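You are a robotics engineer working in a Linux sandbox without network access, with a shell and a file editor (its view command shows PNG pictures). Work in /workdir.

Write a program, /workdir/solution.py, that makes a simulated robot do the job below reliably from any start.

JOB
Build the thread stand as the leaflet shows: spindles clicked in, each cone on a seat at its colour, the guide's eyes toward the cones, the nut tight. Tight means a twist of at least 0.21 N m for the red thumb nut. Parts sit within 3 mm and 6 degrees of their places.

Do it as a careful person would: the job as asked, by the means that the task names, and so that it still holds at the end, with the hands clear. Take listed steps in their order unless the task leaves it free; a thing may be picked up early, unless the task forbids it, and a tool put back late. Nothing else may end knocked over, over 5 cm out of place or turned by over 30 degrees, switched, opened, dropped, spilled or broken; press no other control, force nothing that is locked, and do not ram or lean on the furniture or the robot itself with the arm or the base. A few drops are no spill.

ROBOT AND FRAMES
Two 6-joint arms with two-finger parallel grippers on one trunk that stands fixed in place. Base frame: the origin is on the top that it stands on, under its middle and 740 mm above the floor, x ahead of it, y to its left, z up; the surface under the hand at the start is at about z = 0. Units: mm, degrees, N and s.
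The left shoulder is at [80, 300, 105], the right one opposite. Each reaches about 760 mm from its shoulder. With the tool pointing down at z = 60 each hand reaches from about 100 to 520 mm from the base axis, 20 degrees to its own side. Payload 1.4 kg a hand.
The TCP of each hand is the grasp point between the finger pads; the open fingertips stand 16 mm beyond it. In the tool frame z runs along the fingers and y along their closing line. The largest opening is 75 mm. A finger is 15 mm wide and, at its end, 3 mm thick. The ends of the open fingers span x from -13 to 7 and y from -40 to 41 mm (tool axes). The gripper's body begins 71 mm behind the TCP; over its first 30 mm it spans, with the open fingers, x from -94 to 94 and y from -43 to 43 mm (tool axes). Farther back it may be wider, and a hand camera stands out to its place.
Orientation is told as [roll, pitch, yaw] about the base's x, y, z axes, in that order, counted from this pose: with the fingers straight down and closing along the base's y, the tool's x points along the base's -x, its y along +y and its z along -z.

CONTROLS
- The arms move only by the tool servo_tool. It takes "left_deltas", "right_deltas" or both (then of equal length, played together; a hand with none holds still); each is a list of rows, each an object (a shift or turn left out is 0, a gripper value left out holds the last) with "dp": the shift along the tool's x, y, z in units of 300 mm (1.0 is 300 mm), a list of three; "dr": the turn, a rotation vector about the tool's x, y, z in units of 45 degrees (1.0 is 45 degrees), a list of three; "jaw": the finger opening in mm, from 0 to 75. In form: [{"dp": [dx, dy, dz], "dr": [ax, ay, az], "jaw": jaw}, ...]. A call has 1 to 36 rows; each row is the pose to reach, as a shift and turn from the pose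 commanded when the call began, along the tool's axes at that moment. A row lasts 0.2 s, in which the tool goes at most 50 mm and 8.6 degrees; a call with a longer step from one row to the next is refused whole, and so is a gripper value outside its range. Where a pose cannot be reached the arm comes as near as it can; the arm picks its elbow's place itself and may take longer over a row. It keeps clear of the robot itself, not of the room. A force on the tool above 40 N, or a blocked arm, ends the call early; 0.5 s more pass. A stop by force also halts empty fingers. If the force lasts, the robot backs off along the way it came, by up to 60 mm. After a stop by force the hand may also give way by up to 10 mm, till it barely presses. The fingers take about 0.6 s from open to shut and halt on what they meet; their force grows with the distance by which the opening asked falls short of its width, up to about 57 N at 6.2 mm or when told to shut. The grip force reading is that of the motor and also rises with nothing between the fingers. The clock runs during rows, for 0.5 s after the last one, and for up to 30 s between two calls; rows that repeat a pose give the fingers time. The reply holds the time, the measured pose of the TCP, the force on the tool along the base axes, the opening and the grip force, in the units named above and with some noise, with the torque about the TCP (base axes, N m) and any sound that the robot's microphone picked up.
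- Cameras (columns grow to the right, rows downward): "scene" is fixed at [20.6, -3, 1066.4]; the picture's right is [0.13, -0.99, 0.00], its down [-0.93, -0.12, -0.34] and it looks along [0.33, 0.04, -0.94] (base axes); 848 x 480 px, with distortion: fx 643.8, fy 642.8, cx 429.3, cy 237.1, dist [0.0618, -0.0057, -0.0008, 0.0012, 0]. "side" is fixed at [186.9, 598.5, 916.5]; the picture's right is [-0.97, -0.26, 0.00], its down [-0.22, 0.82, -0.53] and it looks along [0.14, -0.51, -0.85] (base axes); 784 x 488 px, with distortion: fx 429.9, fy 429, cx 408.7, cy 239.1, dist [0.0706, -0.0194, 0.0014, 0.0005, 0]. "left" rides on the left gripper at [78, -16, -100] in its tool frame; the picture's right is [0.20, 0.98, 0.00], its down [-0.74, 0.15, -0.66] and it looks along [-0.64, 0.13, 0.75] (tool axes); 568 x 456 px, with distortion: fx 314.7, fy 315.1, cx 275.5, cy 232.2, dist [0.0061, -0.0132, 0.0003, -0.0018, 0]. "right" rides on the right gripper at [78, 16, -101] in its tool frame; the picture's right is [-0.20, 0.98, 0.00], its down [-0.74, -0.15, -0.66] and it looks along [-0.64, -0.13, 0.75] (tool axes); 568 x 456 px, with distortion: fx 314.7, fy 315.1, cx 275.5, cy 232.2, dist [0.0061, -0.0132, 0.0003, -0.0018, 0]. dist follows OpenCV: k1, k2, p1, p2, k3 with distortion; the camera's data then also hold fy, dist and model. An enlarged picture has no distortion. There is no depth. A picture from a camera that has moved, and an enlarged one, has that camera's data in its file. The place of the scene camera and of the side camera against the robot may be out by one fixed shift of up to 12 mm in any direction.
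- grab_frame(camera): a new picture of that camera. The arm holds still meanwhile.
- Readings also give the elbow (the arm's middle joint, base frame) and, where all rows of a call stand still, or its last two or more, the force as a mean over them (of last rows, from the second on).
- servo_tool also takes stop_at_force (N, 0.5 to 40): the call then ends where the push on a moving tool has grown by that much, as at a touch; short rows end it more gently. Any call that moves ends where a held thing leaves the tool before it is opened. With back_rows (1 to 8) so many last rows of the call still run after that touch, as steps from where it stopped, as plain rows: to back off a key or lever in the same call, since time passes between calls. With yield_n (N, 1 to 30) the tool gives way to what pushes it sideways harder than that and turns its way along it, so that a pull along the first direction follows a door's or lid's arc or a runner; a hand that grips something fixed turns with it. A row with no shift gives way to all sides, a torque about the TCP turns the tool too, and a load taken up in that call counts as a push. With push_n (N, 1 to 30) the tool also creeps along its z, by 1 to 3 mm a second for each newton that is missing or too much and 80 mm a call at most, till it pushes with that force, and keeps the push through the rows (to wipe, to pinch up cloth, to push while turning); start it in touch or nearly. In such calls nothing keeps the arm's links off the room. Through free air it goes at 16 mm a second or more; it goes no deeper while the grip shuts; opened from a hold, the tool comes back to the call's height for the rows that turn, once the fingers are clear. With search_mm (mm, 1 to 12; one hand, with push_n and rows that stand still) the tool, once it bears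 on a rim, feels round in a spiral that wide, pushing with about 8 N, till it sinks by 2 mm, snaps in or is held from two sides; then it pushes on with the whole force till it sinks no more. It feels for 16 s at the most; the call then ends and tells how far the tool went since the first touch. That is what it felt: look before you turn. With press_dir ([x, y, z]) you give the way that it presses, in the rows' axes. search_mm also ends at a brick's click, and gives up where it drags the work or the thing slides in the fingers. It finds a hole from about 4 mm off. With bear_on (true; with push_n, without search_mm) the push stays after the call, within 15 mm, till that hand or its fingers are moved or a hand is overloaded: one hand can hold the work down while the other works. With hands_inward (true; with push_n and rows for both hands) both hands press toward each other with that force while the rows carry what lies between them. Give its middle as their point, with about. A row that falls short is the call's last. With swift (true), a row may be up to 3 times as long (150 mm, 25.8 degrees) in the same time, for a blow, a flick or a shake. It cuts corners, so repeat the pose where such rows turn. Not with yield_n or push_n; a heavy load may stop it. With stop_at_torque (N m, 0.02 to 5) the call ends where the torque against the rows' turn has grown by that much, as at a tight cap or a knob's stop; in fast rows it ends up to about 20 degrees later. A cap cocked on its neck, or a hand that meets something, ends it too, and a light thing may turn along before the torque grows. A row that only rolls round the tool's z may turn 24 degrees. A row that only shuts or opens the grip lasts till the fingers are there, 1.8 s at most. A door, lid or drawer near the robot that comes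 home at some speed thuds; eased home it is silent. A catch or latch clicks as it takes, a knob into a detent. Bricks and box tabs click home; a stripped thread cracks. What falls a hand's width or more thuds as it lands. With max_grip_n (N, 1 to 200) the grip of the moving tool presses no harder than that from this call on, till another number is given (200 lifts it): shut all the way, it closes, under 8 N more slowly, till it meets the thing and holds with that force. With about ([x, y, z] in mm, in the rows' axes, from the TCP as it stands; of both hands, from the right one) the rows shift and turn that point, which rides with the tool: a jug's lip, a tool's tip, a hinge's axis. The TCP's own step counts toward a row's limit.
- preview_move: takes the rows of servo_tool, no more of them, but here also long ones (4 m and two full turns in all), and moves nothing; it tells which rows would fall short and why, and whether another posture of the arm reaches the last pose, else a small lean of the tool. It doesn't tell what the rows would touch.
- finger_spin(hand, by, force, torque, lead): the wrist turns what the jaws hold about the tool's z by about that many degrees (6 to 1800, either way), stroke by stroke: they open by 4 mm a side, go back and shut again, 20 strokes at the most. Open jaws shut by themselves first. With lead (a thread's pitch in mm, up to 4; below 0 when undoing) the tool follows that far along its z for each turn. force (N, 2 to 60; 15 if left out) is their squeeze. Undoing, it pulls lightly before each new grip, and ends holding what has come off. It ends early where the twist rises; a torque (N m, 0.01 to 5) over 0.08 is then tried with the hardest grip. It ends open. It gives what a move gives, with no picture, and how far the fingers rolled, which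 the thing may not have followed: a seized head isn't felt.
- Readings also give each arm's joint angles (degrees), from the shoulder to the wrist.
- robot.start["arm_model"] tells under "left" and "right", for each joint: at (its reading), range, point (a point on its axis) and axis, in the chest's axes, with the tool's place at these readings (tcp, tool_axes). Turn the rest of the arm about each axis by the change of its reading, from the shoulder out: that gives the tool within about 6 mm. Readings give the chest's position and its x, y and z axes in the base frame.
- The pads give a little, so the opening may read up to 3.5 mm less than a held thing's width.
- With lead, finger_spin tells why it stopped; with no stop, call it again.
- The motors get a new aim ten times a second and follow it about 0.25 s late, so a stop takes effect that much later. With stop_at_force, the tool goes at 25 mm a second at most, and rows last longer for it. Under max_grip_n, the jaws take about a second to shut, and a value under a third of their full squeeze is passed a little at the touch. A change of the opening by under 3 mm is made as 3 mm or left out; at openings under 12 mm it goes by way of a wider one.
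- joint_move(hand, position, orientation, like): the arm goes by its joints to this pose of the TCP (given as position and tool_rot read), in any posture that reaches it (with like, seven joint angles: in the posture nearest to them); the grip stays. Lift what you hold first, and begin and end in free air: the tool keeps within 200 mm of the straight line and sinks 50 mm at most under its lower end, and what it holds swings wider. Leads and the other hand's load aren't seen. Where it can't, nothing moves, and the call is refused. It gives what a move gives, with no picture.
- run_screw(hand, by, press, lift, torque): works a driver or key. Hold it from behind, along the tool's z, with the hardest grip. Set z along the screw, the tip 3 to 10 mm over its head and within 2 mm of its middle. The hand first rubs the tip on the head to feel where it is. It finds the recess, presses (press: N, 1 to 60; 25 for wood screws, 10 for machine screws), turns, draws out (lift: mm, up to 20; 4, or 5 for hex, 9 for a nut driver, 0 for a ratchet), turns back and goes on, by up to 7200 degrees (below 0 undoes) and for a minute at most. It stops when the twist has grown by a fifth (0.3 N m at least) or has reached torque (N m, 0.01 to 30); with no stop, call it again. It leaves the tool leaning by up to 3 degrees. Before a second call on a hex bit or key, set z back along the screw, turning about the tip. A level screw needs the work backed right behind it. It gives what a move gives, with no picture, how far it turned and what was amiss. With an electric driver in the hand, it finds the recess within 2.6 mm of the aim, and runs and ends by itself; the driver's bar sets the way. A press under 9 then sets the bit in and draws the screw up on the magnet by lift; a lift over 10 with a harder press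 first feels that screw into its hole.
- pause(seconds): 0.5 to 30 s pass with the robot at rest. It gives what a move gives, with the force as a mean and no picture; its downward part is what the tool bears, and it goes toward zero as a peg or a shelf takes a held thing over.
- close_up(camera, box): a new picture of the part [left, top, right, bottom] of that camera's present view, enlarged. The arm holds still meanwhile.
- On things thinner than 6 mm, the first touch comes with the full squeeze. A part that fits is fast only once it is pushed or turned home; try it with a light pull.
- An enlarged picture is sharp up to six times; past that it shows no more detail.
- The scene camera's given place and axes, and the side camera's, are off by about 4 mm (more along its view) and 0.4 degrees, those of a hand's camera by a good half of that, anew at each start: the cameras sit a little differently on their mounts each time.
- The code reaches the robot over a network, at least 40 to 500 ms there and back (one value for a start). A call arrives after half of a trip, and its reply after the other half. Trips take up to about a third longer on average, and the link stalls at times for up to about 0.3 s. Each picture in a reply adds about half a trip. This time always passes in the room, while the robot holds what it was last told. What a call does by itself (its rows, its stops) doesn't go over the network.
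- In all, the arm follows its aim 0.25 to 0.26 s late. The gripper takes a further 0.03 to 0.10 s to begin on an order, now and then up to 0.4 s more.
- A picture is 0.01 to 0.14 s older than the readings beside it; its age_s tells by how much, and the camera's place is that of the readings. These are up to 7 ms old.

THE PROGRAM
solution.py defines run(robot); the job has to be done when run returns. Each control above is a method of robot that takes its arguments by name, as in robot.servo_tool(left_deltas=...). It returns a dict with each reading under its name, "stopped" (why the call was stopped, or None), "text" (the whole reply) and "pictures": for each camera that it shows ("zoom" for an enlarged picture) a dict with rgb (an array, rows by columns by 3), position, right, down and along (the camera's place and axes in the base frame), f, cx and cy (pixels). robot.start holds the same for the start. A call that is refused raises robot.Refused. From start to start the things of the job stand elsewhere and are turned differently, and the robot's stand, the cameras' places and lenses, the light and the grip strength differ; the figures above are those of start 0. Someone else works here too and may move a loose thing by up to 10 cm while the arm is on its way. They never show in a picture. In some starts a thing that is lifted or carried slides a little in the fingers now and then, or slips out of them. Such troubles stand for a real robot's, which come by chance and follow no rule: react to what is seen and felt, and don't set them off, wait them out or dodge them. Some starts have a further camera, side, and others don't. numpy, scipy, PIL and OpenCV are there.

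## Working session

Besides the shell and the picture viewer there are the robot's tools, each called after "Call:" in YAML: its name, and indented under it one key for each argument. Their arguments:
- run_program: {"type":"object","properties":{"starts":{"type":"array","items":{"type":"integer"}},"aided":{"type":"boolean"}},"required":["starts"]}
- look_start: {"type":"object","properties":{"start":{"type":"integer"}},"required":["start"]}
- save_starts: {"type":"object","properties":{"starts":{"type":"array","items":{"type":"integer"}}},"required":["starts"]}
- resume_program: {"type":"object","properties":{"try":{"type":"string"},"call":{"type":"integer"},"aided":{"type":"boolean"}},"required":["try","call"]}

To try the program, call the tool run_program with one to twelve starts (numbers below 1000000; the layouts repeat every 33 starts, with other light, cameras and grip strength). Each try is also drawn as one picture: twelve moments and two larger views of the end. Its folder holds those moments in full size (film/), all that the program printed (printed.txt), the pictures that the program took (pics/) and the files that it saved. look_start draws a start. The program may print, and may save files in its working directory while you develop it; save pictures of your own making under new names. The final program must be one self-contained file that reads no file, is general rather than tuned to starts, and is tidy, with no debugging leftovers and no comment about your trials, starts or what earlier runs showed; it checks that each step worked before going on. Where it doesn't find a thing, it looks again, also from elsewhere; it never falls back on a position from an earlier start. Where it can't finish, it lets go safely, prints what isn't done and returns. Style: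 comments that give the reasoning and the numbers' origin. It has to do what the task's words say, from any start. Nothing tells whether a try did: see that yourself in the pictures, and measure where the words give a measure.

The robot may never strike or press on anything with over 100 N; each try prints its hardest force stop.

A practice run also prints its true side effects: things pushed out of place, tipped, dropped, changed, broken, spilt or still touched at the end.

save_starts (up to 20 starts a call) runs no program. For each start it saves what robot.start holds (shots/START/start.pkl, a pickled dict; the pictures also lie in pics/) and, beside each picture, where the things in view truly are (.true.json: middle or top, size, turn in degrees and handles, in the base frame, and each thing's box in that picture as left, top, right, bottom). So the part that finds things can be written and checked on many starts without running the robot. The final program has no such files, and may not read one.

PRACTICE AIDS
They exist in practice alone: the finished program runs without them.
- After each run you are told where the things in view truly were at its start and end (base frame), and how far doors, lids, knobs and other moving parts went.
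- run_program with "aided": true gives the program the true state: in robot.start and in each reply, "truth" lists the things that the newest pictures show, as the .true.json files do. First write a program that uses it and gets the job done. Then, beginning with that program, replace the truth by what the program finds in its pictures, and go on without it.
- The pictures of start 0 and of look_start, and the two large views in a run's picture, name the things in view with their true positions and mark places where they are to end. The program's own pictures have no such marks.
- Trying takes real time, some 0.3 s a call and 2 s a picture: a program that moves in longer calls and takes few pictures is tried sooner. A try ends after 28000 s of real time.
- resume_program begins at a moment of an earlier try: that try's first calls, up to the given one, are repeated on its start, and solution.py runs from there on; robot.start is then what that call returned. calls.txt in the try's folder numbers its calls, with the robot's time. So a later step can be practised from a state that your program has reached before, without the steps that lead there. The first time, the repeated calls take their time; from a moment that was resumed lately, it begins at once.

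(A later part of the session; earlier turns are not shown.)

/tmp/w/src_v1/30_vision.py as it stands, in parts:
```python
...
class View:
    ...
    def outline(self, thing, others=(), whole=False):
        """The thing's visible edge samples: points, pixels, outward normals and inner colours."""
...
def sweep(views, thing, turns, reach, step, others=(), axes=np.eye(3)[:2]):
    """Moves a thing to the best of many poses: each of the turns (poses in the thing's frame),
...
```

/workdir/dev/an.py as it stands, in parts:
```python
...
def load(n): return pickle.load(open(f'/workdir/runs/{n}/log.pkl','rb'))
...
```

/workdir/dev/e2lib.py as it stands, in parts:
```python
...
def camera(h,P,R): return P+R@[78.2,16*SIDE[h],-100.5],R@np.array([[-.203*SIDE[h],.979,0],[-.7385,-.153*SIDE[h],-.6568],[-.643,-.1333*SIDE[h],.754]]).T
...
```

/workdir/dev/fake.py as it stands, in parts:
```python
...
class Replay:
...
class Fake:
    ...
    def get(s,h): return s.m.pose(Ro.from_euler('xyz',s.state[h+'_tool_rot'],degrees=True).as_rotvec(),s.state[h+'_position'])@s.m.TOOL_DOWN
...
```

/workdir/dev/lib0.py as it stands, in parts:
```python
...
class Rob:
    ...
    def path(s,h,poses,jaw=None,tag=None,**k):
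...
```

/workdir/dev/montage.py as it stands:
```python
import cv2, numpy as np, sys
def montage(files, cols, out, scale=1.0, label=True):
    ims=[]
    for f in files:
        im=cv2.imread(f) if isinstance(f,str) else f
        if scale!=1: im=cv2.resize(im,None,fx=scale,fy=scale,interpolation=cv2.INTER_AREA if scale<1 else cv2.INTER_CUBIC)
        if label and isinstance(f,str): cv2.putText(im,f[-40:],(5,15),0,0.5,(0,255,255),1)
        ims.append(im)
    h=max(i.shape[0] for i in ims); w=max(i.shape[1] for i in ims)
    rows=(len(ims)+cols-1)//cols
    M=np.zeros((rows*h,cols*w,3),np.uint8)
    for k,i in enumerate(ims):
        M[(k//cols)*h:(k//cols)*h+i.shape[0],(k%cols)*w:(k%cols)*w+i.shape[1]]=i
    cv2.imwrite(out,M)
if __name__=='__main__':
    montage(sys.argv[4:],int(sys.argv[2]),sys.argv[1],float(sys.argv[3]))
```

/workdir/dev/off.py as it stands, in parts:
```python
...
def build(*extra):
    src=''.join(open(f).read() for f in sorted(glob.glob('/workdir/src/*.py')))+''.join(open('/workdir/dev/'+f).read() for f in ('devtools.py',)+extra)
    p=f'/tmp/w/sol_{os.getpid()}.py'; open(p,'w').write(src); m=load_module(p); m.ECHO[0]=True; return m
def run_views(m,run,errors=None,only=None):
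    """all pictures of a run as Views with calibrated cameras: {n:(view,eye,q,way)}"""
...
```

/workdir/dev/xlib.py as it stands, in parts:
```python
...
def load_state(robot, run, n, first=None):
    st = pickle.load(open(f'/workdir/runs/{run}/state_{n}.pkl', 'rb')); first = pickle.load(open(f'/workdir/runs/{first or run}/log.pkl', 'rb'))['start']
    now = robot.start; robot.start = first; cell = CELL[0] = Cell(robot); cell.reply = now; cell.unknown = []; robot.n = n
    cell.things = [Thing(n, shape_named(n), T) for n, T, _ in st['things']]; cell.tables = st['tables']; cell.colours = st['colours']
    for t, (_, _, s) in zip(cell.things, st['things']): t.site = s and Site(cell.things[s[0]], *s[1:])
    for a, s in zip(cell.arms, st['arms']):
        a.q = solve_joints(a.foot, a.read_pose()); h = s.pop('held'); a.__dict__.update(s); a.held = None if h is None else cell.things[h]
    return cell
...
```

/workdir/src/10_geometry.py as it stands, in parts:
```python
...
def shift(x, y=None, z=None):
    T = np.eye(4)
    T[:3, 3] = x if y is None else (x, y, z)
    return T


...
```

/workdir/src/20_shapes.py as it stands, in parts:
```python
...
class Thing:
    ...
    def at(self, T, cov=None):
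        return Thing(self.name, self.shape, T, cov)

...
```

```bash
cd /workdir; f(){ grep -v -E '^\s|^<run_path|^$' $1; }; f runs/029_start43/notes.txt | sed -n '/^\[594\]/,/^\[690\]/p' | cut -c1-230
```

```text
[594] STATE bar clock 1311
[594] PLAN nut 2.07 [('left', 30, 26)]
[599] inspect <nut [451.4 -36.7  -1.6] lean 0.3 yaw -2.5 sup 0.95/75> rot[0.24 0.08 0.01] mm[-1.52 -0.96 -2.01] ov_078.jpg
[601] inspect <nut [451.2 -36.8  -1.4] lean 0.3 yaw -2.5 sup 0.95/75> rot[0.01 0.1  0.02] mm[-0.14 -0.07  0.23] ov_079.jpg
[605] at grip rot[ 0.11 -0.12 -0.16] mm[-0.04  0.29 -0.99]
[606] shut 27.60 34.7 rot[-0.1  -0.37 -0.05] mm[ 2.12 -0.3   0.23]
[607] lifted 27.60 [-5.7  4.  -2.5]
[613] work <nut [234.  143.4 206.8] lean 0.4 yaw 78.8 sup 0.85/91> <mast [237.  142.    6.3] lean 0.1 yaw 4.6 sup 0.88/112> rot[ 0.22  0.39 -0.05] mm[-2.05  0.54 -0.14] rot[0.01 0.1  0.44] mm[ 0.71 -0.14  0.2 ] ov_080.jpg
[618] lined up rot[-0.01  0.73  0.56] mm[-0.16 -0.1  -2.6 ]
[620] work <nut [237.2 141.9 200.6] lean 0.8 yaw 80.2 sup 0.84/88> <mast [237. 142.   6.] lean 0.2 yaw 4.5 sup 1.00/54> rot[-0.05 -0.05  0.02] mm[ 0.06  0.01 -0.04] rot[0.06 0.15 0.33] mm[ 0.75 -0.12 -0.02] ov_081.jpg
[620] lined up rot[-0.12  0.64  0.69] mm[-0.28  0.07 -2.42]
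[621] enter [ 0.03  0.73 -8.84] [ 2.2 -1.6  3.9]
[629] STATE nut clock 1389
[629] strokes left 270.00 360.00 [-48.49 -14.02  96.17  79.48 -20.18 -54.69]
[632] swing 314.88 44 0.05 [ 0.01 -0.09  0.05] [-1.3  1.3 -1.3] 44.10 rot[0.12 0.21 0.  ] mm[-0.36  0.36 -0.88]
[633] nut <nut [236.3 142.7 190.3] lean 0.5 yaw 2.2 sup 0.92/76> <bar [236.2 142.7 171.5] lean 0.2 yaw 2.2 sup 0.82/121> [ 0.2  -0.03  6.79] ov_082.jpg
[634] swing 359.97 44 -0.06 [-0.09 -0.01 -0.05] [-1.2  3.1 -4.4] 44.10 rot[ 0.08  0.17 -0.  ] mm[ 0.41  2.08 -1.36]
[635] swing 270.12 0 0.10 [-0.01 -0.09  0.1 ] [ 0.2 -1.2 -1. ] 29.10 rot[ 0.2 -0.1 -0. ] mm[ 2.35  0.05 -0.76]
[636] swing 359.58 44 -0.07 [-0.1   0.01 -0.06] [-0.4  2.5 -2.9] 44.10 rot[-0.07  0.51  0.  ] mm[ 0.73  0.92 -1.73]
[637] swing 270.44 0 0.11 [ 0.   -0.11  0.1 ] [-2.7 -1.  -0.4] 29.10 rot[ 0.2  -0.05 -0.  ] mm[ 1.91 -0.17 -1.53]
[638] swing 359.98 44 -0.04 [-0.07 -0.01 -0.03] [-0.1  2.5 -3.1] 44.10 rot[ 0.12  0.02 -0.  ] mm[ 0.57  1.03 -1.44]
[639] swing 270.36 0 0.12 [-0.04 -0.15  0.11] [-4.   0.1  0.1] 29.10 rot[ 0.18 -0.09 -0.  ] mm[ 2.02 -0.57 -0.97]
[640] swing 359.92 44 -0.05 [-0.07 -0.03 -0.04] [-0.4  3.7 -3.3] 44.10 rot[ 0.16  0.36 -0.  ] mm[-0.01  0.96 -1.55]
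[641] swing 270.19 0 0.10 [-0.01 -0.22  0.08] [-3.5  2.1  0.5] 29.10 rot[ 0.09 -0.08 -0.  ] mm[ 2.23  0.17 -1.34]
[642] swing 359.79 44 -0.09 [-0.05  0.   -0.08] [-1.1  3.3 -3.1] 44.10 rot[ 0.21  0.3  -0.  ] mm[ 1.24  1.37 -1.47]
[643] swing 270.26 0 0.10 [ 0.05 -0.13  0.08] [-4.2 -0.4  0.3] 29.10 rot[ 0.04 -0.12 -0.  ] mm[ 2.01 -0.11 -1.37]
[644] swing 359.74 44 -0.07 [-0.07  0.02 -0.06] [-1.   4.1 -5. ] 44.10 rot[ 0.21  0.39 -0.  ] mm[ 0.87  1.01 -2.06]
[645] swing 270.16 0 0.11 [ 0.03 -0.17  0.09] [-3.9  0.6  0.8] 29.10 rot[ 0.14 -0.09 -0.  ] mm[ 2.07  0.43 -2.18]
[646] swing 359.75 44 -0.08 [-0.02  0.05 -0.08] [ 1.5  1.1 -0.3] 44.10 rot[ 0.07  0.33 -0.  ] mm[ 0.71  1.12 -1.17]
[647] swing 270.14 0 0.10 [ 0.01 -0.15  0.09] [-4.3 -0.5 -0.7] 29.10 rot[ 0.03 -0.07 -0.  ] mm[ 2.54 -0.2  -1.72]
[648] swing 360.04 44 -0.05 [-0.03  0.02 -0.04] [-0.9  3.3 -2.7] 44.10 rot[ 0.09  0.17 -0.  ] mm[ 0.64  1.17 -1.6 ]
[649] swing 270.24 0 0.11 [ 0.03 -0.14  0.1 ] [-3.4  0.   1.1] 28.80 rot[-0.02 -0.13  0.  ] mm[ 1.7   0.33 -1.26]
[650] swing 359.75 44 -0.04 [-0.03  0.   -0.03] [-0.2  2.3 -2.2] 43.80 rot[ 0.2   0.42 -0.  ] mm[ 0.9  1.6 -1.4]
[651] swing 269.89 0 0.14 [-0.01 -0.15  0.13] [-3.4  0.1 -0.2] 28.80 rot[ 0.03 -0.1  -0.  ] mm[ 1.91  0.16 -1.9 ]
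[652] swing 359.96 44 -0.04 [-0.04  0.01 -0.03] [-0.2  2.5 -2.9] 43.80 rot[ 0.2   0.39 -0.  ] mm[ 0.61  1.68 -1.37]
[653] swing 270.02 0 0.07 [-0.03 -0.12  0.06] [-3.4 -0.3  0. ] 28.80 rot[ 0.09 -0.15 -0.  ] mm[ 1.91 -0.38 -1.68]
[654] swing 314.98 44 -0.09 [ 0.01  0.09 -0.08] [ 3.6 -0.3  3.2] 43.80 rot[-0.17 -0.08 -0.  ] mm[ 0.76  0.78 -0.16]
[655] nut <nut [236.1 142.1 187.8] lean 0.5 yaw -1.6 sup 0.95/78> <bar [236.  142.2 171.5] lean 0.2 yaw -1.6 sup 0.84/103> [ 0.06 -0.19  4.32] ov_083.jpg
[656] swing 360.07 44 -0.08 [-0.08 -0.01 -0.07] [ 0.4  2.1 -0.9] 43.80 rot[-0.05  0.05  0.  ] mm[ 1.29  0.96 -1.7 ]
[657] swing 270.30 0 0.15 [ 0.01 -0.1   0.13] [-4.  -0.1  0.5] 28.80 rot[ 0.03 -0.16 -0.  ] mm[ 1.33  0.27 -1.88]
[658] swing 360.02 44 -0.04 [-0.05 -0.01 -0.03] [ 0.   2.2 -4. ] 43.80 rot[ 0.14  0.42 -0.  ] mm[ 0.75  0.98 -2.  ]
[659] swing 270.45 0 0.09 [-0.04 -0.1   0.08] [-2.9 -0.5 -0.6] 28.80 rot[0.11 0.04 0.  ] mm[ 1.33  0.17 -2.23]
[660] swing 360.02 44 -0.07 [-0.03  0.1  -0.06] [-0.1  1.6 -1.4] 43.80 rot[ 0.12  0.1  -0.  ] mm[ 0.43  0.49 -1.  ]
[661] swing 269.96 0 0.11 [ 0.04 -0.15  0.1 ] [-2.9  1.   0.8] 28.80 rot[0.18 0.04 0.  ] mm[ 1.61 -0.03 -1.64]
[662] swing 360.08 44 -0.05 [-0.01  0.01 -0.04] [-0.8  2.4 -2.8] 43.80 rot[ 0.19  0.41 -0.  ] mm[ 0.35  1.52 -1.66]
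[663] swing 270.14 0 0.08 [ 0.02 -0.15  0.07] [-2.1 -0.9 -1. ] 28.80 rot[ 0.24 -0.17 -0.  ] mm[ 1.85  0.87 -2.16]
[664] swing 359.78 44 -0.11 [-0.05  0.03 -0.09] [-0.6  5.2 -5.2] 43.80 rot[ 0.16  0.08 -0.  ] mm[ 0.37  0.67 -1.38]
[665] swing 270.16 0 0.08 [ 0.01 -0.1   0.08] [-0.6 -1.1 -0.3] 28.80 rot[0.07 0.04 0.  ] mm[ 2.25 -0.09 -2.16]
[666] swing 359.89 44 -0.11 [-0.05  0.01 -0.1 ] [-0.4  2.4 -4.5] 43.80 rot[ 0.2  0.5 -0. ] mm[ 0.45  0.61 -1.66]
[667] swing 270.26 0 0.10 [ 0.04 -0.03  0.09] [-2.5  0.3 -0.7] 28.80 rot[-0.02 -0.19  0.  ] mm[ 0.72  0.21 -1.77]
[668] swing 359.96 44 -0.07 [-0.05  0.05 -0.07] [ 0.2  1.2 -1.7] 43.80 rot[ 0.24  0.21 -0.  ] mm[ 0.49  0.54 -1.36]
[669] swing 270.38 0 0.12 [-0.05 -0.16  0.11] [-1.8 -0.1  0.3] 28.80 rot[ 0.18 -0.02 -0.  ] mm[ 2.39  0.2  -2.1 ]
[670] swing 359.91 44 -0.04 [-0.05  0.01 -0.04] [-0.2  1.5 -2.6] 43.80 rot[ 0.08  0.11 -0.  ] mm[ 0.52  0.94 -2.04]
[671] swing 270.09 0 0.11 [ 0.07 -0.14  0.09] [-4.  -0.1 -0.1] 28.80 rot[-0.01  0.09 -0.  ] mm[ 1.41  0.59 -1.91]
[672] swing 360.06 44 -0.05 [-0.07  0.04 -0.04] [-0.2  2.4 -3.6] 43.80 rot[ 0.07  0.5  -0.  ] mm[ 0.37  0.56 -2.42]
[673] swing 270.23 0 0.08 [-0.03 -0.09  0.07] [-1.8 -0.2  0.2] 28.80 rot[ 0.37 -0.08 -0.  ] mm[ 0.88 -0.01 -2.72]
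[674] swing 359.95 44 -0.10 [-0.08  0.01 -0.09] [ 0.   2.7 -3.3] 43.80 rot[ 0.03  0.47 -0.  ] mm[ 0.48  0.41 -2.19]
[675] swing 270.08 0 0.08 [ 0.01 -0.04  0.07] [-2.3 -0.7  0.2] 28.80 rot[ 0.21 -0.2  -0.  ] mm[ 1.08  0.4  -2.44]
[676] swing 315.03 44 -0.06 [ 0.01  0.03 -0.05] [ 2.3 -0.4  1.3] 43.80 rot[-0.17 -0.1  -0.  ] mm[ 1.    0.95 -0.96]
[677] nut <nut [236.2 141.9 185. ] lean 0.5 yaw -4.4 sup 0.94/77> <bar [236.2 142.  171.2] lean 0.2 yaw -4.4 sup 0.87/110> [ 0.04 -0.12  1.77] ov_084.jpg
[678] swing 360.20 44 -0.07 [-0.04 -0.04 -0.06] [-0.1  2.4 -3.6] 43.80 rot[ 0.2   0.29 -0.  ] mm[ 1.05  1.42 -2.24]
[679] swing 270.03 0 0.08 [ 0.01 -0.1   0.07] [-1.9  0.1 -0.8] 28.80 rot[0.1  0.04 0.  ] mm[ 1.83  0.37 -1.95]
[680] swing 359.92 44 -0.04 [-0.05  0.02 -0.03] [-1.4  2.6 -3.9] 43.80 rot[ 0.03  0.5  -0.  ] mm[ 0.43  0.6  -2.36]
[681] swing 269.92 0 0.07 [-0.02 -0.08  0.07] [-0.4  0.5  0.5] 28.80 rot[0.4  0.09 0.  ] mm[ 1.03  0.4  -2.05]
[682] swing 360.06 44 -0.06 [-0.07  0.01 -0.05] [-0.9  3.3 -4.7] 43.80 rot[ 0.1  0.4 -0. ] mm[ 0.58  1.19 -2.33]
[683] swing 270.43 0 0.08 [-0.01 -0.08  0.07] [-2.4 -0.3 -0.6] 28.80 rot[ 0.28 -0.08 -0.  ] mm[ 1.53  0.51 -3.2 ]
[684] swing 360.05 44 -0.04 [-0.03  0.03 -0.03] [-1.2  2.9 -4.5] 43.80 rot[ 0.19  0.49 -0.  ] mm[ 0.82  0.98 -2.04]
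[685] swing 270.45 0 0.15 [ 0.01 -0.15  0.14] [-3.5 -0.1 -1. ] 28.50 rot[0.09 0.04 0.  ] mm[ 1.14 -0.42 -2.27]
[686] swing 359.83 44 -0.08 [-0.03  0.01 -0.07] [-0.7  3.9 -3.8] 43.50 rot[ 0.17  0.4  -0.  ] mm[ 0.76  0.94 -2.53]
[687]    | stopped in row 6 (left hand): the torque grew by the amount asked; the commanded pose is now the measured one
[689] swing 315.18 44 0.08 [0.02 0.04 0.07] [-0.2 -2.1  2. ] 44.10 rot[ 0.21 -0.15 -0.  ] mm[-0.37  0.2  -0.33]
[690] nut <nut [236.5 142.2 184. ] lean 0.4 yaw -5.2 sup 0.98/80> <bar [236.5 142.2 171.1] lean 0.2 yaw -5.2 sup 0.86/110> [ 0.04 -0.08  0.86] ov_085.jpg
```

```bash
cd /workdir; f(){ grep -v -E '^\s|^<run_path|^$' $1; }; f runs/029_start43/notes.txt | sed -n '/^\[690\]/,/^\[712\]/p' | cut -c1-200;  f runs/029_start43/notes.txt | grep "\] nut <" | tail -5 | cut -c1-200; cat src/40_arm.py src/45_armclass.py
```

```text
[690] nut <nut [236.5 142.2 184. ] lean 0.4 yaw -5.2 sup 0.98/80> <bar [236.5 142.2 171.1] lean 0.2 yaw -5.2 sup 0.86/110> [ 0.04 -0.08  0.86] ov_085.jpg
[691] swing 359.70 44 -0.07 [-0.03  0.02 -0.06] [-0.6  2.9 -2.9] 44.10 rot[ 0.26  0.34 -0.  ] mm[-0.67  0.07 -1.3 ]
[692]    | stopped in row 4 (left hand): the torque grew by the amount asked; the commanded pose is now the measured one
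[694] swing 314.86 44 0.09 [ 0.02 -0.04  0.09] [-0.7 -0.7  0.5] 43.80 rot[-0.25 -0.26 -0.  ] mm[-0.13  0.45  0.66]
[695] nut <nut [236.6 141.8 183.9] lean 0.4 yaw -1.9 sup 0.94/77> <bar [236.5 141.8 171.1] lean 0.1 yaw -1.9 sup 0.82/101> [ 0.05 -0.07  0.85] ov_086.jpg
[696] swing 359.86 44 -0.10 [-0.05  0.05 -0.09] [-0.8  2.7 -3.7] 43.80 rot[ 0.11  0.2  -0.  ] mm[-0.35  0.83 -2.13]
[697]    | stopped in row 4 (left hand): the torque grew by the amount asked; the commanded pose is now the measured one
[699] swing 315.04 44 0.07 [ 0.02 -0.02  0.06] [-0.6 -2.3  2.3] 44.40 rot[-0.29 -0.33 -0.  ] mm[-0.13 -0.31  0.47]
[700] nut <nut [236.8 141.9 184.3] lean 0.4 yaw -1.8 sup 0.93/76> <bar [236.7 141.9 171.5] lean 0.2 yaw -1.8 sup 0.83/102> [ 0.08 -0.05  0.81] ov_087.jpg
[701] swing 360.07 44 -0.06 [-0.05 -0.01 -0.05] [-1.7  2.8 -2.9] 44.40 rot[ 0.33  0.3  -0.  ] mm[-0.45  0.21 -1.24]
[702]    | stopped in row 4 (left hand): the torque grew by the amount asked; the commanded pose is now the measured one
[704] swing 315.10 44 0.04 [0.07 0.02 0.03] [ 2.  -2.9  4.2] 44.40 rot[ 0.06 -0.12  0.  ] mm[-0.62  0.09  0.31]
[705] nut <nut [235.9 142.1 184.3] lean 0.6 yaw -3.4 sup 0.96/79> <bar [235.7 142.  171.2] lean 0.3 yaw -3.4 sup 0.77/94> [0.22 0.07 1.03] ov_088.jpg
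[706] swing 360.00 44 -0.09 [-0.03  0.   -0.08] [-0.5  2.8 -3.4] 44.40 rot[ 0.05  0.25 -0.  ] mm[-0.45  0.65 -1.79]
[707]    | stopped in row 4 (left hand): the torque grew by the amount asked; the commanded pose is now the measured one
[709] swing 315.10 44 0.04 [0.09 0.04 0.03] [ 0.1 -1.9  2.8] 44.10 rot[-0.07 -0.27  0.  ] mm[-0.53 -0.72  0.45]
[710] nut <nut [236.8 141.9 184.1] lean 0.4 yaw -1.0 sup 0.95/78> <bar [236.8 142.  171.3] lean 0.2 yaw -1.0 sup 0.82/103> [ 0.06 -0.06  0.82] ov_089.jpg
[711] swing 359.94 44 -0.11 [-0.1   0.03 -0.09] [-1.4  4.7 -5. ] 44.10 rot[ 0.15  0.16 -0.  ] mm[-0.12  0.42 -0.85]
[712]    | stopped in row 4 (left hand): the torque grew by the amount asked; the commanded pose is now the measured one
[1120] nut <nut [236.3 142.1 183.9] lean 0.2 yaw -2.8 sup 0.86/83> <bar [236.3 142.2 171.2] lean 0.2 yaw -2.8 sup 0.89/150> [ 0.02 -0.11  0.71] ov_167.jpg
[1125] nut <nut [236.2 142.1 184. ] lean 0.2 yaw -5.5 sup 0.85/82> <bar [236.2 142.2 171.3] lean 0.2 yaw -5.5 sup 0.89/148> [ 0.01 -0.1   0.69] ov_168.jpg
[1130] nut <nut [236.6 142.9 184. ] lean 0.2 yaw -2.4 sup 0.87/84> <bar [236.6 142.9 171.3] lean 0.2 yaw -2.4 sup 0.89/155> [ 0.02 -0.13  0.7 ] ov_169.jpg
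[1135] nut <nut [236.2 142.4 183.9] lean 0.2 yaw -5.6 sup 0.85/82> <bar [236.2 142.5 171.2] lean 0.2 yaw -5.6 sup 0.90/145> [ 0.05 -0.1   0.72] ov_170.jpg
[1140] nut <nut [236.5 142.6 183.7] lean 0.3 yaw -2.4 sup 0.87/84> <bar [236.5 142.7 171.1] lean 0.2 yaw -2.4 sup 0.88/148> [ 0.03 -0.1   0.68] ov_171.jpg


# ----------------------------------------------------------------------------------------------
# The arms. Joint angles are kept as six radians, signed alike for both arms. The link lengths
# and joint ranges are those of robot.start["arm_model"], turned back to the zero pose.
# ----------------------------------------------------------------------------------------------
TOOL_DOWN = np.diag([-1.0, 1.0, -1.0, 1.0])
LOW = np.array([-148, -88, 2, -88, -88, -118]) * DEG
HIGH = np.array([148, 118, 175, 88, 88, 118]) * DEG
UPPER_ARM, FOREARM, WRIST, REACH = 264.0, (245.0, 0.0, 60.0), 74.0, (44.0, 0.0, 166.3)
LINK_MASS = (1.5, 1.0, 0.5, 1.1)  # kg, rough: they only scale the sag that is calibrated
STIFFNESS = np.array([80, 80, 80, 25, 10, 10])  # N m a radian, from the force readings in a push
FRICTION = np.array([0.24, 0.5, 0.48, 0.45, 0.42, 0.33]) * DEG  # how far a joint rests behind its aim

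# What may differ from the readings, as (usual value, deviation), in mm and degrees: joint zeros,
# the foot's place and tilt, the camera's mount, sag per N m of gravity, and play in the joints.
ERRORS = np.array([(0, 1.5)] * 6 + [(0, 6)] * 3 + [(0, 0.8)] * 2 + [(0, 2.5)] * 3 + [(0, 0.3)] * 3
                  + [(0, 1e-3), (0.06, 0.05), (0.14, 0.07), (0.14, 0.1), (0.27, 0.1), (0, 1e-3)]
                  + [(-0.15, 0.03), (-0.02, 0.02), (0, 0.02), (-0.02, 0.02), (-0.06, 0.03), (-0.02, 0.02)])


def links(foot, q):
    """Frames of the six joints and of the TCP; q may hold many postures."""
    q = np.moveaxis(np.asarray(q), -1, 0)
    frames = [foot @ turn(2, q[0])]
    for offset, axis, angle in (((20, 0, 105), 1, q[1]), ((0, 0, UPPER_ARM), 1, q[2] - np.pi / 2),
                                (FOREARM, 1, q[3] - np.pi / 2), ((0, 0, -WRIST), 0, -q[4]),
                                ((0, 0, 0), 2, -q[5])):
        frames.append(frames[-1] @ shift(offset) @ turn(axis, angle))
    return frames + [frames[-1] @ TOOL_DOWN @ shift(REACH)]


def jacobian(frames, point):
    """Rows: turn and shift (mm) of a point on the hand for one radian of each joint."""
    axes = np.stack([frames[j][..., :3, k] * sign for j, (k, sign) in
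                     enumerate(((2, 1), (1, 1), (1, 1), (1, 1), (0, -1), (2, -1)))], -2)
    levers = np.stack([point - frame[..., :3, 3] for frame in frames[:6]], -2)
    return np.swapaxes(np.concatenate([axes, np.cross(axes, levers)], -1), -1, -2)


def gravity(frames):
    """The joints' torque (N m) from the arm's weight."""
    places = [frame[..., :3, 3] for frame in frames]
    centres = [(places[j] + places[j + 1]) / 2 for j in (1, 2, 3)] + [0.7 * places[5] + 0.3 * places[6]]
    return sum(-9.81e-3 * mass * jacobian(frames, centre)[..., 5, :] * (np.arange(6) <= last)
               for mass, centre, last in zip(LINK_MASS, centres, (1, 2, 3, 5)))


def solve_joints(foot, T):
    """Joint angles for TCP poses, NaN where the arm is too short. The last two axes meet in the
    plane of the first four links, so the solution is closed."""
    W = inv(foot) @ T @ shift(np.negative(REACH)) @ TOOL_DOWN
    heading = np.arctan2(W[..., 1, 3], W[..., 0, 3])
    W = turn(2, -heading) @ W
    pitch = np.arctan2(W[..., 0, 2], W[..., 2, 2])
    out = W[..., 0, 3] - 20 + WRIST * np.sin(pitch)
    up = W[..., 2, 3] - 105 + WRIST * np.cos(pitch)
    forearm = np.linalg.norm(FOREARM)
    cosine = (out ** 2 + up ** 2 - UPPER_ARM ** 2 - forearm ** 2) / (2 * UPPER_ARM * forearm)
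    bend = np.arccos(np.where(np.abs(cosine) <= 1, cosine, np.nan))
    shoulder = np.arctan2(out, up) - np.arctan2(forearm * np.sin(bend), UPPER_ARM + forearm * np.cos(bend))
    elbow = bend + np.arctan2(FOREARM[2], FOREARM[0])
    return np.stack([heading, shoulder, elbow, pitch + np.pi - shoulder - elbow,
                     np.arcsin(np.clip(W[..., 1, 2], -1, 1)), -np.arctan2(W[..., 1, 0], W[..., 1, 1])], -1)


def joint_room(q):
    """Degrees to the nearest joint limit; negative where there is no such posture."""
    return np.nan_to_num(np.minimum(q - LOW, HIGH - q).min(-1) / DEG, nan=-99)


def tool_turn(heading, tilt):
    """The tool pointing down, tipped by tilt toward a heading, with its closing line level."""
    return turn(2, heading) @ turn(1, np.negative(tilt)) @ TOOL_DOWN


def eased(distance):
    """Shares of a way that is so many full rows long, with a soft start and end."""
    n = int(np.ceil(1.5 * distance)) + 1
    t = np.arange(1, n + 1) / n
    return t * t * (3 - 2 * t)


class Arm:
    """One arm: its readings (q), its command (aim), and the model that tells where it truly is."""

    def __init__(self, cell, name):
        self.cell, self.name = cell, name
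        self.side = 1 if name == "right" else -1
        self.foot = shift(*cell.reply["arm_model"][name]["point"][0][:2], 0)
        self.errors = ERRORS[:, 0].copy()
        self.q = self.aim = solve_joints(self.foot, self.read_pose())
        self.mount = inv(self.read_pose()) @ camera_pose(cell.reply["pictures"][name])
        self.way = np.zeros(6)  # on which side of its play each joint lies, -1 to 1
        self.held = self.in_hand = self.hold = None  # the part, its pose in the tool's frame, the opening

    def reading(self, what):
        return np.array(self.cell.reply[f"{self.name}_{what}"])

    def gape(self):
        return float(self.reading("gripper_width"))

    def read_pose(self):
        turned = Rotation.from_euler("xyz", self.reading("tool_rot"), degrees=True)
        return pose(turned.as_rotvec(), self.reading("position")) @ TOOL_DOWN

    def update(self):
        # The pose is the finer reading, but with the elbow near straight it leaves the joints in
        # doubt. So both count, each by its scatter: 0.05 degrees and 0.1 mm.
        q = solve_joints(self.foot, self.read_pose())
        read = (self.reading("joint angles")[[0, 1, 3, 4, 5, 6]] - (0, 0, 0, 0, 90, 0)) * DEG
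        read[[0, 4, 5]] *= self.side
        frames = links(self.foot, q)
        J = jacobian(frames, frames[-1][:3, 3]) * np.repeat([1, 0.05 * DEG / 0.1], 3)[:, None]
        q = q + np.linalg.solve(J.T @ J + np.eye(6), read - q)
        self.way = np.clip(self.way + (q - self.q) / (0.15 * DEG), -1, 1)
        self.q = q
        if self.held:
            self.held.T = self.tcp() @ self.in_hand

    # The model.
    def true_foot(self, errors):
        return self.foot @ pose((*errors[9:11] * DEG, 0), errors[6:9])

    def bias(self, q, way, errors):
        return (errors[:6] + errors[17:23] * gravity(links(self.foot, q)) + errors[23:] * way) * DEG

    def frames(self, q, way=0, errors=None):
        errors = self.errors if errors is None else errors
        return links(self.true_foot(errors), q + self.bias(q, way, errors))

    def lens_mount(self, errors=None):
        errors = self.errors if errors is None else errors
        return shift(errors[11:14]) @ self.mount @ pose(errors[14:17] * DEG)

    def tcp(self):
        return self.frames(self.q, self.way)[-1]

    def joints_for(self, T, way=0):
        """The readings at which the TCP is truly at T."""
        q = solve_joints(self.true_foot(self.errors), T)
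        return q - self.bias(q - self.errors[:6] * DEG, way, self.errors)

    def body(self, q=None, opening=None):
        """The hand and the links as things, at present or for many postures."""
        frames = self.frames(self.q, self.way) if q is None else self.frames(q)
        opening = self.gape() if opening is None else opening
        return [Thing("hand", hand_shape(2 * round(opening / 2)), frames[-1]),
                Thing("camera", CAMERA_CASE, frames[-1] @ self.lens_mount()),
                Thing("bracket", BRACKET, frames[-1]),
                *(Thing("link", LINKS[j], frames[j]) for j in (3, 2, 1, 0)),
                Thing("foot", KEEP_OUT[-1], self.true_foot(self.errors))]

    def own_room(self, postures, opening):
        """For each posture, how far the hand and its load keep from the arm's own body, both truly
        and by the readings, which the robot goes by. The hand's shape is 4 mm on the safe side."""
        gaps = []
        for frames, foot in ((self.frames(postures), self.true_foot(self.errors)), (links(self.foot, postures), self.foot)):
            parts = [(hand_shape(2 * round(opening / 2)), KEYED[0]), (CAMERA_CASE, self.mount)]
            parts += [(self.held.shape, self.in_hand)] if self.held else []
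            for link, shape in zip((frames[1], frames[0], foot), KEEP_OUT):
                gaps.append(clearance([Thing("part", part, inv(link) @ frames[-1] @ T) for part, T in parts],
                                      [Thing("link", shape, KEYED[0])]))
        return np.min(gaps, 0) + 4

    def parked(self):
        """High up and turned to its own side, where it is out of the way and of the pictures."""
        heading = -self.side * 50 * DEG
        place = self.foot[:3, 3] + (290 * np.cos(heading), 290 * np.sin(heading), 330)
        return self.joints_for(shift(place) @ tool_turn(heading, 40 * DEG))

    # Motion.
    def send(self, aims, jaw=None, **options):
        """Commands these postures, one to a row. A call's rows count from its first pose, so
        20 rows of 8 degrees keep their turn under half a circle."""
        path = np.vstack([self.aim, aims])
        poses = links(self.foot, path)[-1]
        steps = np.linalg.norm(twist_between(poses[:-1], poses[1:]).reshape(-1, 2, 3), axis=2)
        parts = (steps / (8.3 * DEG, 48)).max(1).astype(int) + 1
        aims = [aim for a, b, n in zip(path, path[1:], parts) for aim in np.linspace(a, b, n + 1)[1:]]
        for first in range(0, len(aims), 20):
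            batch = np.array(aims[first:first + 20])
            rows = [{"dp": (T[:3, 3] / 300).tolist(),
                     "dr": (Rotation.from_matrix(T[:3, :3]).as_rotvec() / (45 * DEG)).tolist(),
                     **({} if jaw is None else {"jaw": float(jaw)})}
                    for T in inv(links(self.foot, self.aim)[-1]) @ links(self.foot, batch)[-1]]
            reply = self.cell.call("servo_tool", **{self.name + "_deltas": rows}, **options)
            self.aim = batch[-1]
            stopped = reply["stopped"] or "out of reach" * ("out of reach" in reply["text"])
            if stopped:
                self.take_up_command()
            # A part that has only swung round between the pads still keeps them apart.
            if self.held and jaw is None and self.gape() < self.hold - 4:
                part, self.held = self.held, None
                raise Lost(part, "has slipped out of the fingers")
            if stopped:
                raise Stopped(f"the {self.name} arm stopped: {stopped}")

    def take_up_command(self):
        """Rows count from the command, which a stop leaves unknown. joint_move sets it anew."""
        T = links(self.foot, self.q)[-1]
        self.aim = self.q
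        turned = Rotation.from_matrix((T @ TOOL_DOWN)[:3, :3]).as_euler("xyz", degrees=True)
        self.cell.call("joint_move", hand=self.name, position=T[:3, 3].tolist(),
                       orientation=turned.tolist())

    def lead(self, lead, step):
        """How far the command must lead for a step. A joint that goes on keeps its lag; one that
        turns back gets a little less than its usual friction, as falling short is easier to mend."""
        onward = np.maximum(lead * np.sign(step), 0.75 * FRICTION)
        return np.sign(step) * np.where(np.abs(step) > 0.7 * DEG, FRICTION, np.minimum(onward, 2.5 * FRICTION))

    def follow(self, postures, jaw=None, wait=0, **options):
        """Goes through the postures, after some rows' wait for the fingers. Each joint's command
        leads by what its friction takes."""
        lead, resting, aims = self.aim - self.q, self.q, [self.aim] * wait
        for q in postures:
            moving = np.abs(q - resting) > 0.05 * DEG
            lead = np.where(moving, self.lead(lead, q - resting), lead)
            resting = np.where(moving, q, resting)
            aims.append(np.clip(resting + lead, LOW, HIGH))
        self.send(aims + aims[-1:], jaw, **options)

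    def line_to(self, T, pace=25.0):
        """Postures along the straight line to T, up to pace mm apart."""
        start = self.tcp()
        twist = twist_between(start, T)
        rows = max(np.linalg.norm(twist[3:]) / pace, np.linalg.norm(twist[:3]) / (6 * DEG))
        poses = np.array([nudged(start, twist * share) for share in eased(rows)])
        plain = self.joints_for(poses)
        if joint_room(plain).min() < 0.5:
            raise Trouble(f"the {self.name} arm cannot reach along that line")
        steps = np.diff(np.vstack([self.joints_for(start), plain]), axis=0)
        ways = itertools.accumulate(steps, lambda way, step: np.clip(way + step / (0.08 * DEG), -1, 1),
                                    initial=self.way)
        return self.joints_for(poses, np.array(list(ways))[1:])

    def glide(self, T, pace=25.0, jaw=None):
        self.follow(self.line_to(T, pace), jaw)

    def settle(self, T, within=0.5, point=(0, 0, 0)):
        """Brings a point on the hand (tool frame) to within so many mm of its place at T, seen
        from above. The big joints stick and slip by some mm, so the wrist does the last part."""
        for _ in range(5):
            here = apply(self.tcp(), point)
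            miss = apply(T, point) - here
            if np.linalg.norm(miss) > 3:
                self.glide(T)
            elif np.linalg.norm(miss[:2]) > within:
                step = np.zeros(6)
                step[3:5] = np.linalg.solve(jacobian(self.frames(self.q), here)[3:5, 3:5], miss[:2])
                self.follow([self.q + step])
            else:
                break

    def bear(self, T, point, force, torque=(0, 0, 0)):
        """The command at which the hand, held at T, presses on a point with this force (N) and
        torque (N m). Simply aiming deeper would push sideways as well."""
        q = self.joints_for(T)
        J = jacobian(self.frames(q), point)
        return q + (np.dot(torque, J[:3]) + np.dot(force, J[3:]) / 1000) / STIFFNESS

    def ramp(self, aims, step=1.0):
        """Moves the command through these postures, by some degrees a row, and rests."""
        rows = [self.aim]
        for aim in aims:
            rows += list(np.linspace(rows[-1], aim, int(np.abs(aim - rows[-1]).max() / (step * DEG)) + 2)[1:])
        self.send(rows[1:] + rows[-1:] * 2)

    def jaws(self, opening, rows=4, **options):
        self.send([self.aim] * rows, opening, **options)
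```

```bash
cd /workdir; R=runs/029_start; python3 dev/montage.py dev/m1.png 3 0.8 ${R}43/ov_085.jpg ${R}43/ov_095.jpg ${R}41/ov_073.jpg ${R}49/ov_067.jpg ${R}49/ov_072.jpg; python3 dev/montage.py dev/m2.png 1 1 ${R}40/ov_022.jpg ${R}40/ov_023.jpg
```

```text
(no output)
```

View /workdir/dev/m1.png

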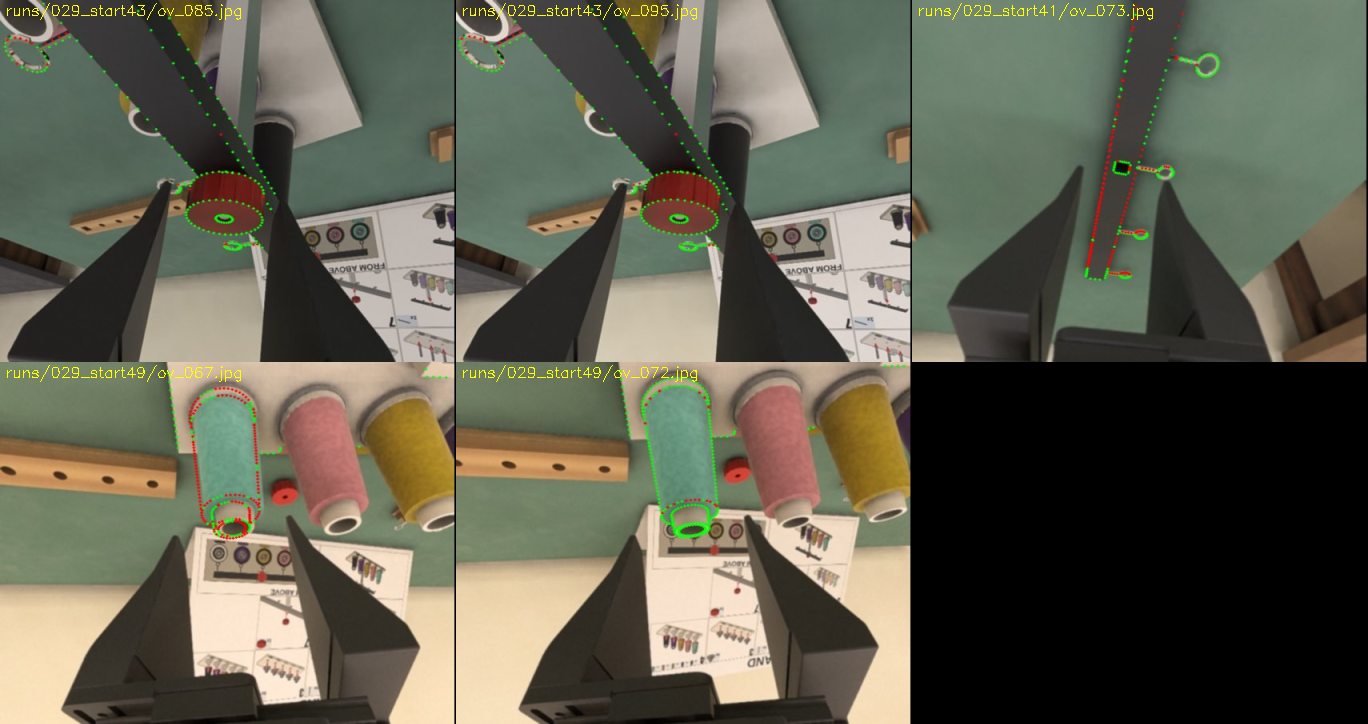

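```bash
cd /workdir; cat > dev/st.py <<'E'
"""Offline access to the states and pictures of full runs."""
import sys; sys.path.insert(0,'/workdir/dev')
from off import *
import re
def module(): 
    m=build('xlib.py'); m.DRAW[0]=False; return m
def states(run): return sorted(int(re.findall(r'state_(\d+)',f)[0]) for f in glob.glob(f'/workdir/runs/{run}/state_*.pkl'))
def cell_at(m,run,n,first=None):
    R=Replay(run); R.start=[e for e in R.log if e.get('n',1e9)<=n and 'left_position' in e['reply']][-1]['reply']
    c=m.load_state(R,run,n,first); R.i=[i for i,e in enumerate(R.log) if e.get('n')==n][0]+1; return c
def views_of(m,run,only=None):
    st=pickle.load(open(f'/workdir/runs/{run}/state_{states(run)[0]}.pkl','rb'))
    return run_views(m,run,[a['errors'] for a in st['arms']],only)[1]
E
cat > /tmp/w/a.py <<'E'
import sys; sys.path.insert(0,'/workdir/dev')
from st import *
m=module()
for run,name,pick,d,last in (('029_start40','bar',None,(-20,-24,-1),548),('029_start41','seat',(328.8,-479.7),(66.7,-55.6,0),280)):
    c=cell_at(m,run,states(run)[0]); t=[t for t in c.things if t.name==name and (pick is None or np.linalg.norm(t.T[:2,3]-pick)<5)][0]
    V=views_of(m,run,range(80,last))
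    for n,v in V.items():
        oth=[o for o in c.things if o is not t]
        k=[len(v.outline(t.at(T),oth)[0]) for T in (t.T,m.shift(d)@t.T)]
        if max(k)>25: print(run,n,v.camera.name,k,[round(m.sweep([v],t.at(T),m.KEYED,4,1,oth),2) for T in (t.T,m.shift(d)@t.T)])
E
python3 /tmp/w/a.py; grep -h -E "PLAN|enter" runs/02[3-9]*/notes.txt | awk '/PLAN/{if(l)print l; l=$3; next}{gsub(/\[ +/,"["); l=l" |"$3" "$4" "$5}END{print l}' | grep -E "^(spindle|mast|bar|nut).*\|" | cut -c1-200
```

```text
029_start40 81 right [156, 187] [np.float64(0.68), np.float64(0.36)]
029_start40 85 right [184, 243] [np.float64(0.78), np.float64(0.28)]
029_start40 87 right [354, 372] [np.float64(0.73), np.float64(0.38)]
029_start40 96 right [28, 32] [np.float64(0.9), np.float64(0.23)]
029_start40 105 right [61, 75] [np.float64(0.78), np.float64(0.17)]
029_start40 119 right [150, 159] [np.float64(0.74), np.float64(0.35)]
029_start40 133 right [97, 120] [np.float64(0.7), np.float64(0.37)]
029_start40 148 right [227, 273] [np.float64(0.74), np.float64(0.33)]
029_start40 167 right [238, 223] [np.float64(0.66), np.float64(0.4)]
029_start40 168 left [8, 36] [np.float64(0.0), np.float64(0.24)]
029_start40 175 right [152, 140] [np.float64(0.75), np.float64(0.37)]
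029_start40 188 right [291, 251] [np.float64(0.7), np.float64(0.5)]
029_start40 205 right [52, 92] [np.float64(0.79), np.float64(0.17)]
029_start40 224 right [66, 118] [np.float64(0.72), np.float64(0.3)]
029_start40 235 right [121, 92] [np.float64(0.75), np.float64(0.38)]
029_start40 236 left [25, 90] [np.float64(0.87), np.float64(0.21)]
029_start40 258 right [117, 120] [np.float64(0.72), np.float64(0.29)]
029_start40 259 left [31, 72] [np.float64(0.73), np.float64(0.34)]
029_start40 277 right [249, 226] [np.float64(0.74), np.float64(0.32)]
029_start40 287 right [197, 231] [np.float64(0.73), np.float64(0.33)]
029_start40 298 right [101, 114] [np.float64(0.73), np.float64(0.49)]
029_start40 312 right [246, 248] [np.float64(0.73), np.float64(0.42)]
029_start40 323 right [120, 167] [np.float64(0.69), np.float64(0.33)]
029_start40 336 right [85, 140] [np.float64(0.66), np.float64(0.26)]
029_start40 347 right [132, 122] [np.float64(0.68), np.float64(0.37)]
029_start40 358 right [159, 185] [np.float64(0.68), np.float64(0.32)]
029_start40 369 right [209, 192] [np.float64(0.7), np.float64(0.36)]
029_start40 384 right [242, 243] [np.float64(0.75), np.float64(0.38)]
029_start40 395 right [208, 217] [np.float64(0.73), np.float64(0.37)]
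029_start40 406 right [239, 246] [np.float64(0.74), np.float64(0.34)]
029_start40 417 right [172, 209] [np.float64(0.71), np.float64(0.37)]
029_start40 429 right [298, 307] [np.float64(0.72), np.float64(0.33)]
029_start40 441 right [289, 281] [np.float64(0.7), np.float64(0.38)]
029_start40 450 right [308, 321] [np.float64(0.38), np.float64(0.18)]
029_start40 461 right [331, 347] [np.float64(0.7), np.float64(0.4)]
029_start40 464 left [168, 124] [np.float64(0.77), np.float64(0.36)]
029_start40 466 left [144, 83] [np.float64(0.76), np.float64(0.57)]
029_start40 472 left [295, 316] [np.float64(0.54), np.float64(0.28)]
029_start40 484 left [302, 305] [np.float64(0.6), np.float64(0.37)]
029_start40 495 left [332, 391] [np.float64(0.56), np.float64(0.27)]
029_start40 508 left [283, 383] [np.float64(0.75), np.float64(0.37)]
029_start40 522 right [233, 243] [np.float64(0.58), np.float64(0.18)]
029_start40 530 right [134, 149] [np.float64(0.48), np.float64(0.2)]
029_start40 539 right [303, 312] [np.float64(0.69), np.float64(0.27)]
029_start40 545 left [232, 240] [np.float64(0.16), np.float64(0.66)]
029_start41 81 right [152, 41] [np.float64(0.83), np.float64(0.03)]
029_start41 83 right [0, 33] [np.float64(0.0), np.float64(0.01)]
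029_start41 85 right [154, 153] [np.float64(0.83), np.float64(0.01)]
029_start41 89 right [148, 38] [np.float64(0.79), np.float64(0.02)]
029_start41 108 left [0, 144] [np.float64(0.0), np.float64(0.03)]
029_start41 141 left [144, 47] [np.float64(0.79), np.float64(0.03)]
029_start41 174 left [46, 146] [np.float64(0.83), np.float64(0.07)]
029_start41 208 left [60, 0] [np.float64(0.81), np.float64(0.0)]
029_start41 222 right [135, 145] [np.float64(0.79), np.float64(0.18)]
029_start41 250 right [47, 36] [np.float64(0.81), np.float64(0.07)]
029_start41 277 right [145, 66] [np.float64(0.04), np.float64(0.14)]
spindle |[-0.5 0.05 -5.95]
spindle |[-0.93 0.04 -5.48]
spindle |[-0.54 0.37 -5.26]
spindle |[-1.32 -0.09 -5.93]
spindle |[0.53 -0.87 -1.56] |[-0.86 -0.48 -5.23]
spindle |[0.09 0.28 -4.61]
spindle |[-0.61 -0.06 -3.79]
spindle |[-0.51 -0.96 -4.38]
spindle |[-0.53 0.01 -3.5
spindle |[0.26 -0.3 -5.8
mast |[-2.11 -1.46 0.9 |[-1.79 -2.06 0.71] |[-2.2 -1.21 0.88] |[0.14 -0.69 -3.69]
bar |[-1.32 1.17 -6.11] |[-0.6 -1.32 -0.63] |[-1.07 -0.94 -0.11] |[0.94 0.22 -0.66] |[-2.49 -1.84 -0.22] |[3.07 3.88 -7.09]
nut |[-0.5 1.01 -9.35]
spindle |[0.09 0.17 -1.7 |[-0.57 -1.11 -3.86]
spindle |[0.47 -0.4 -3.07]
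spindle |[-0.98 -0.22 -5.59]
spindle |[0.2 -0.56 -5.
spindle |[0.46 0.87 -2.42] |[0.17 -0.86 -4.69] |[0.23 -1.53 -4.68] |[-1.05 -0.62 -5.94] |[-0.75 0.38 -6.5 |[-0.06 -0.85 -5.63] |[-0.49 -0.62 -5.56]
spindle |[0.39 -0.03 -6.15]
spindle |[-0.23 -0.1 -5.12]
spindle |[-0.99 -0.85 -5.11]
spindle |[0.3 0.09 -5.14]
spindle |[1.79 2.95 -0.95] |[1.96 2.57 -0.89] |[1.34 2.5 -1.02] |[1.62 1.7 -1.01] |[0.87 2.18 -1.16] |[1.01 0.52 -1.29] |[-0.75 1.37 -1.75] |[4.07 -5.22 -1.64] |[-23.67 28.97 -0.78] |site.depth, 5 if 
spindle |[-0.66 -1.22 -7.28]
mast |[-1.03 -0.71 -7.76]
spindle |[-0.59 0.35 -6.87]
spindle |[-2.76 -0.58 -0.75] |[-2.91 -0.51 -0.62] |[-3.08 -0.28 -0.62] |[-2.66 -0.72 -0.62] |[-2.58 -0.56 -0.61] |[0.96 0.14 -3.48]
spindle |[-0.61 -0.15 -6.99]
spindle |[0.43 -0.32 -4.98]
spindle |[0.37 -0.64 -5.35]
mast |[0.14 0.27 -4.43]
spindle |[-0.3 -0.78 -9.79]
spindle |[-0.47 -0.12 -8.45]
spindle |[-0.16 -0.61 -6.5
spindle |[-0.41 -0.09 -3.31]
spindle |[0.34 -0.76 -5.98]
mast |[0.07 -1.16 -7.
bar |[0.12 -1.25 -11.91] |[0.3 0.48 0.14] |[-2.19 -0.07 -0.03] |[3.59 0.05 0.02] |[-6.22 -1.27 -0.39] |[8.38 -1.21 -0.4 |[-10.9 0.45 -0.33] |[11.33 -1.93 -0.86] |[-10.59 0.25 -10.29]
nut |[0.03 0.73 -8.84]
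spindle |[0.68 -0.49 -1.36] |[-0.52 -0.65 -3.42]
spindle |[-0.37 -0.7 -4.94]
spindle |[-0.35 -0.49 -5.85]
spindle |[-0.12 -0.4 -4.47]
spindle |[-0.39 -0.09 -4.69]
mast |[-0.13 -0.41 -5.76]
```

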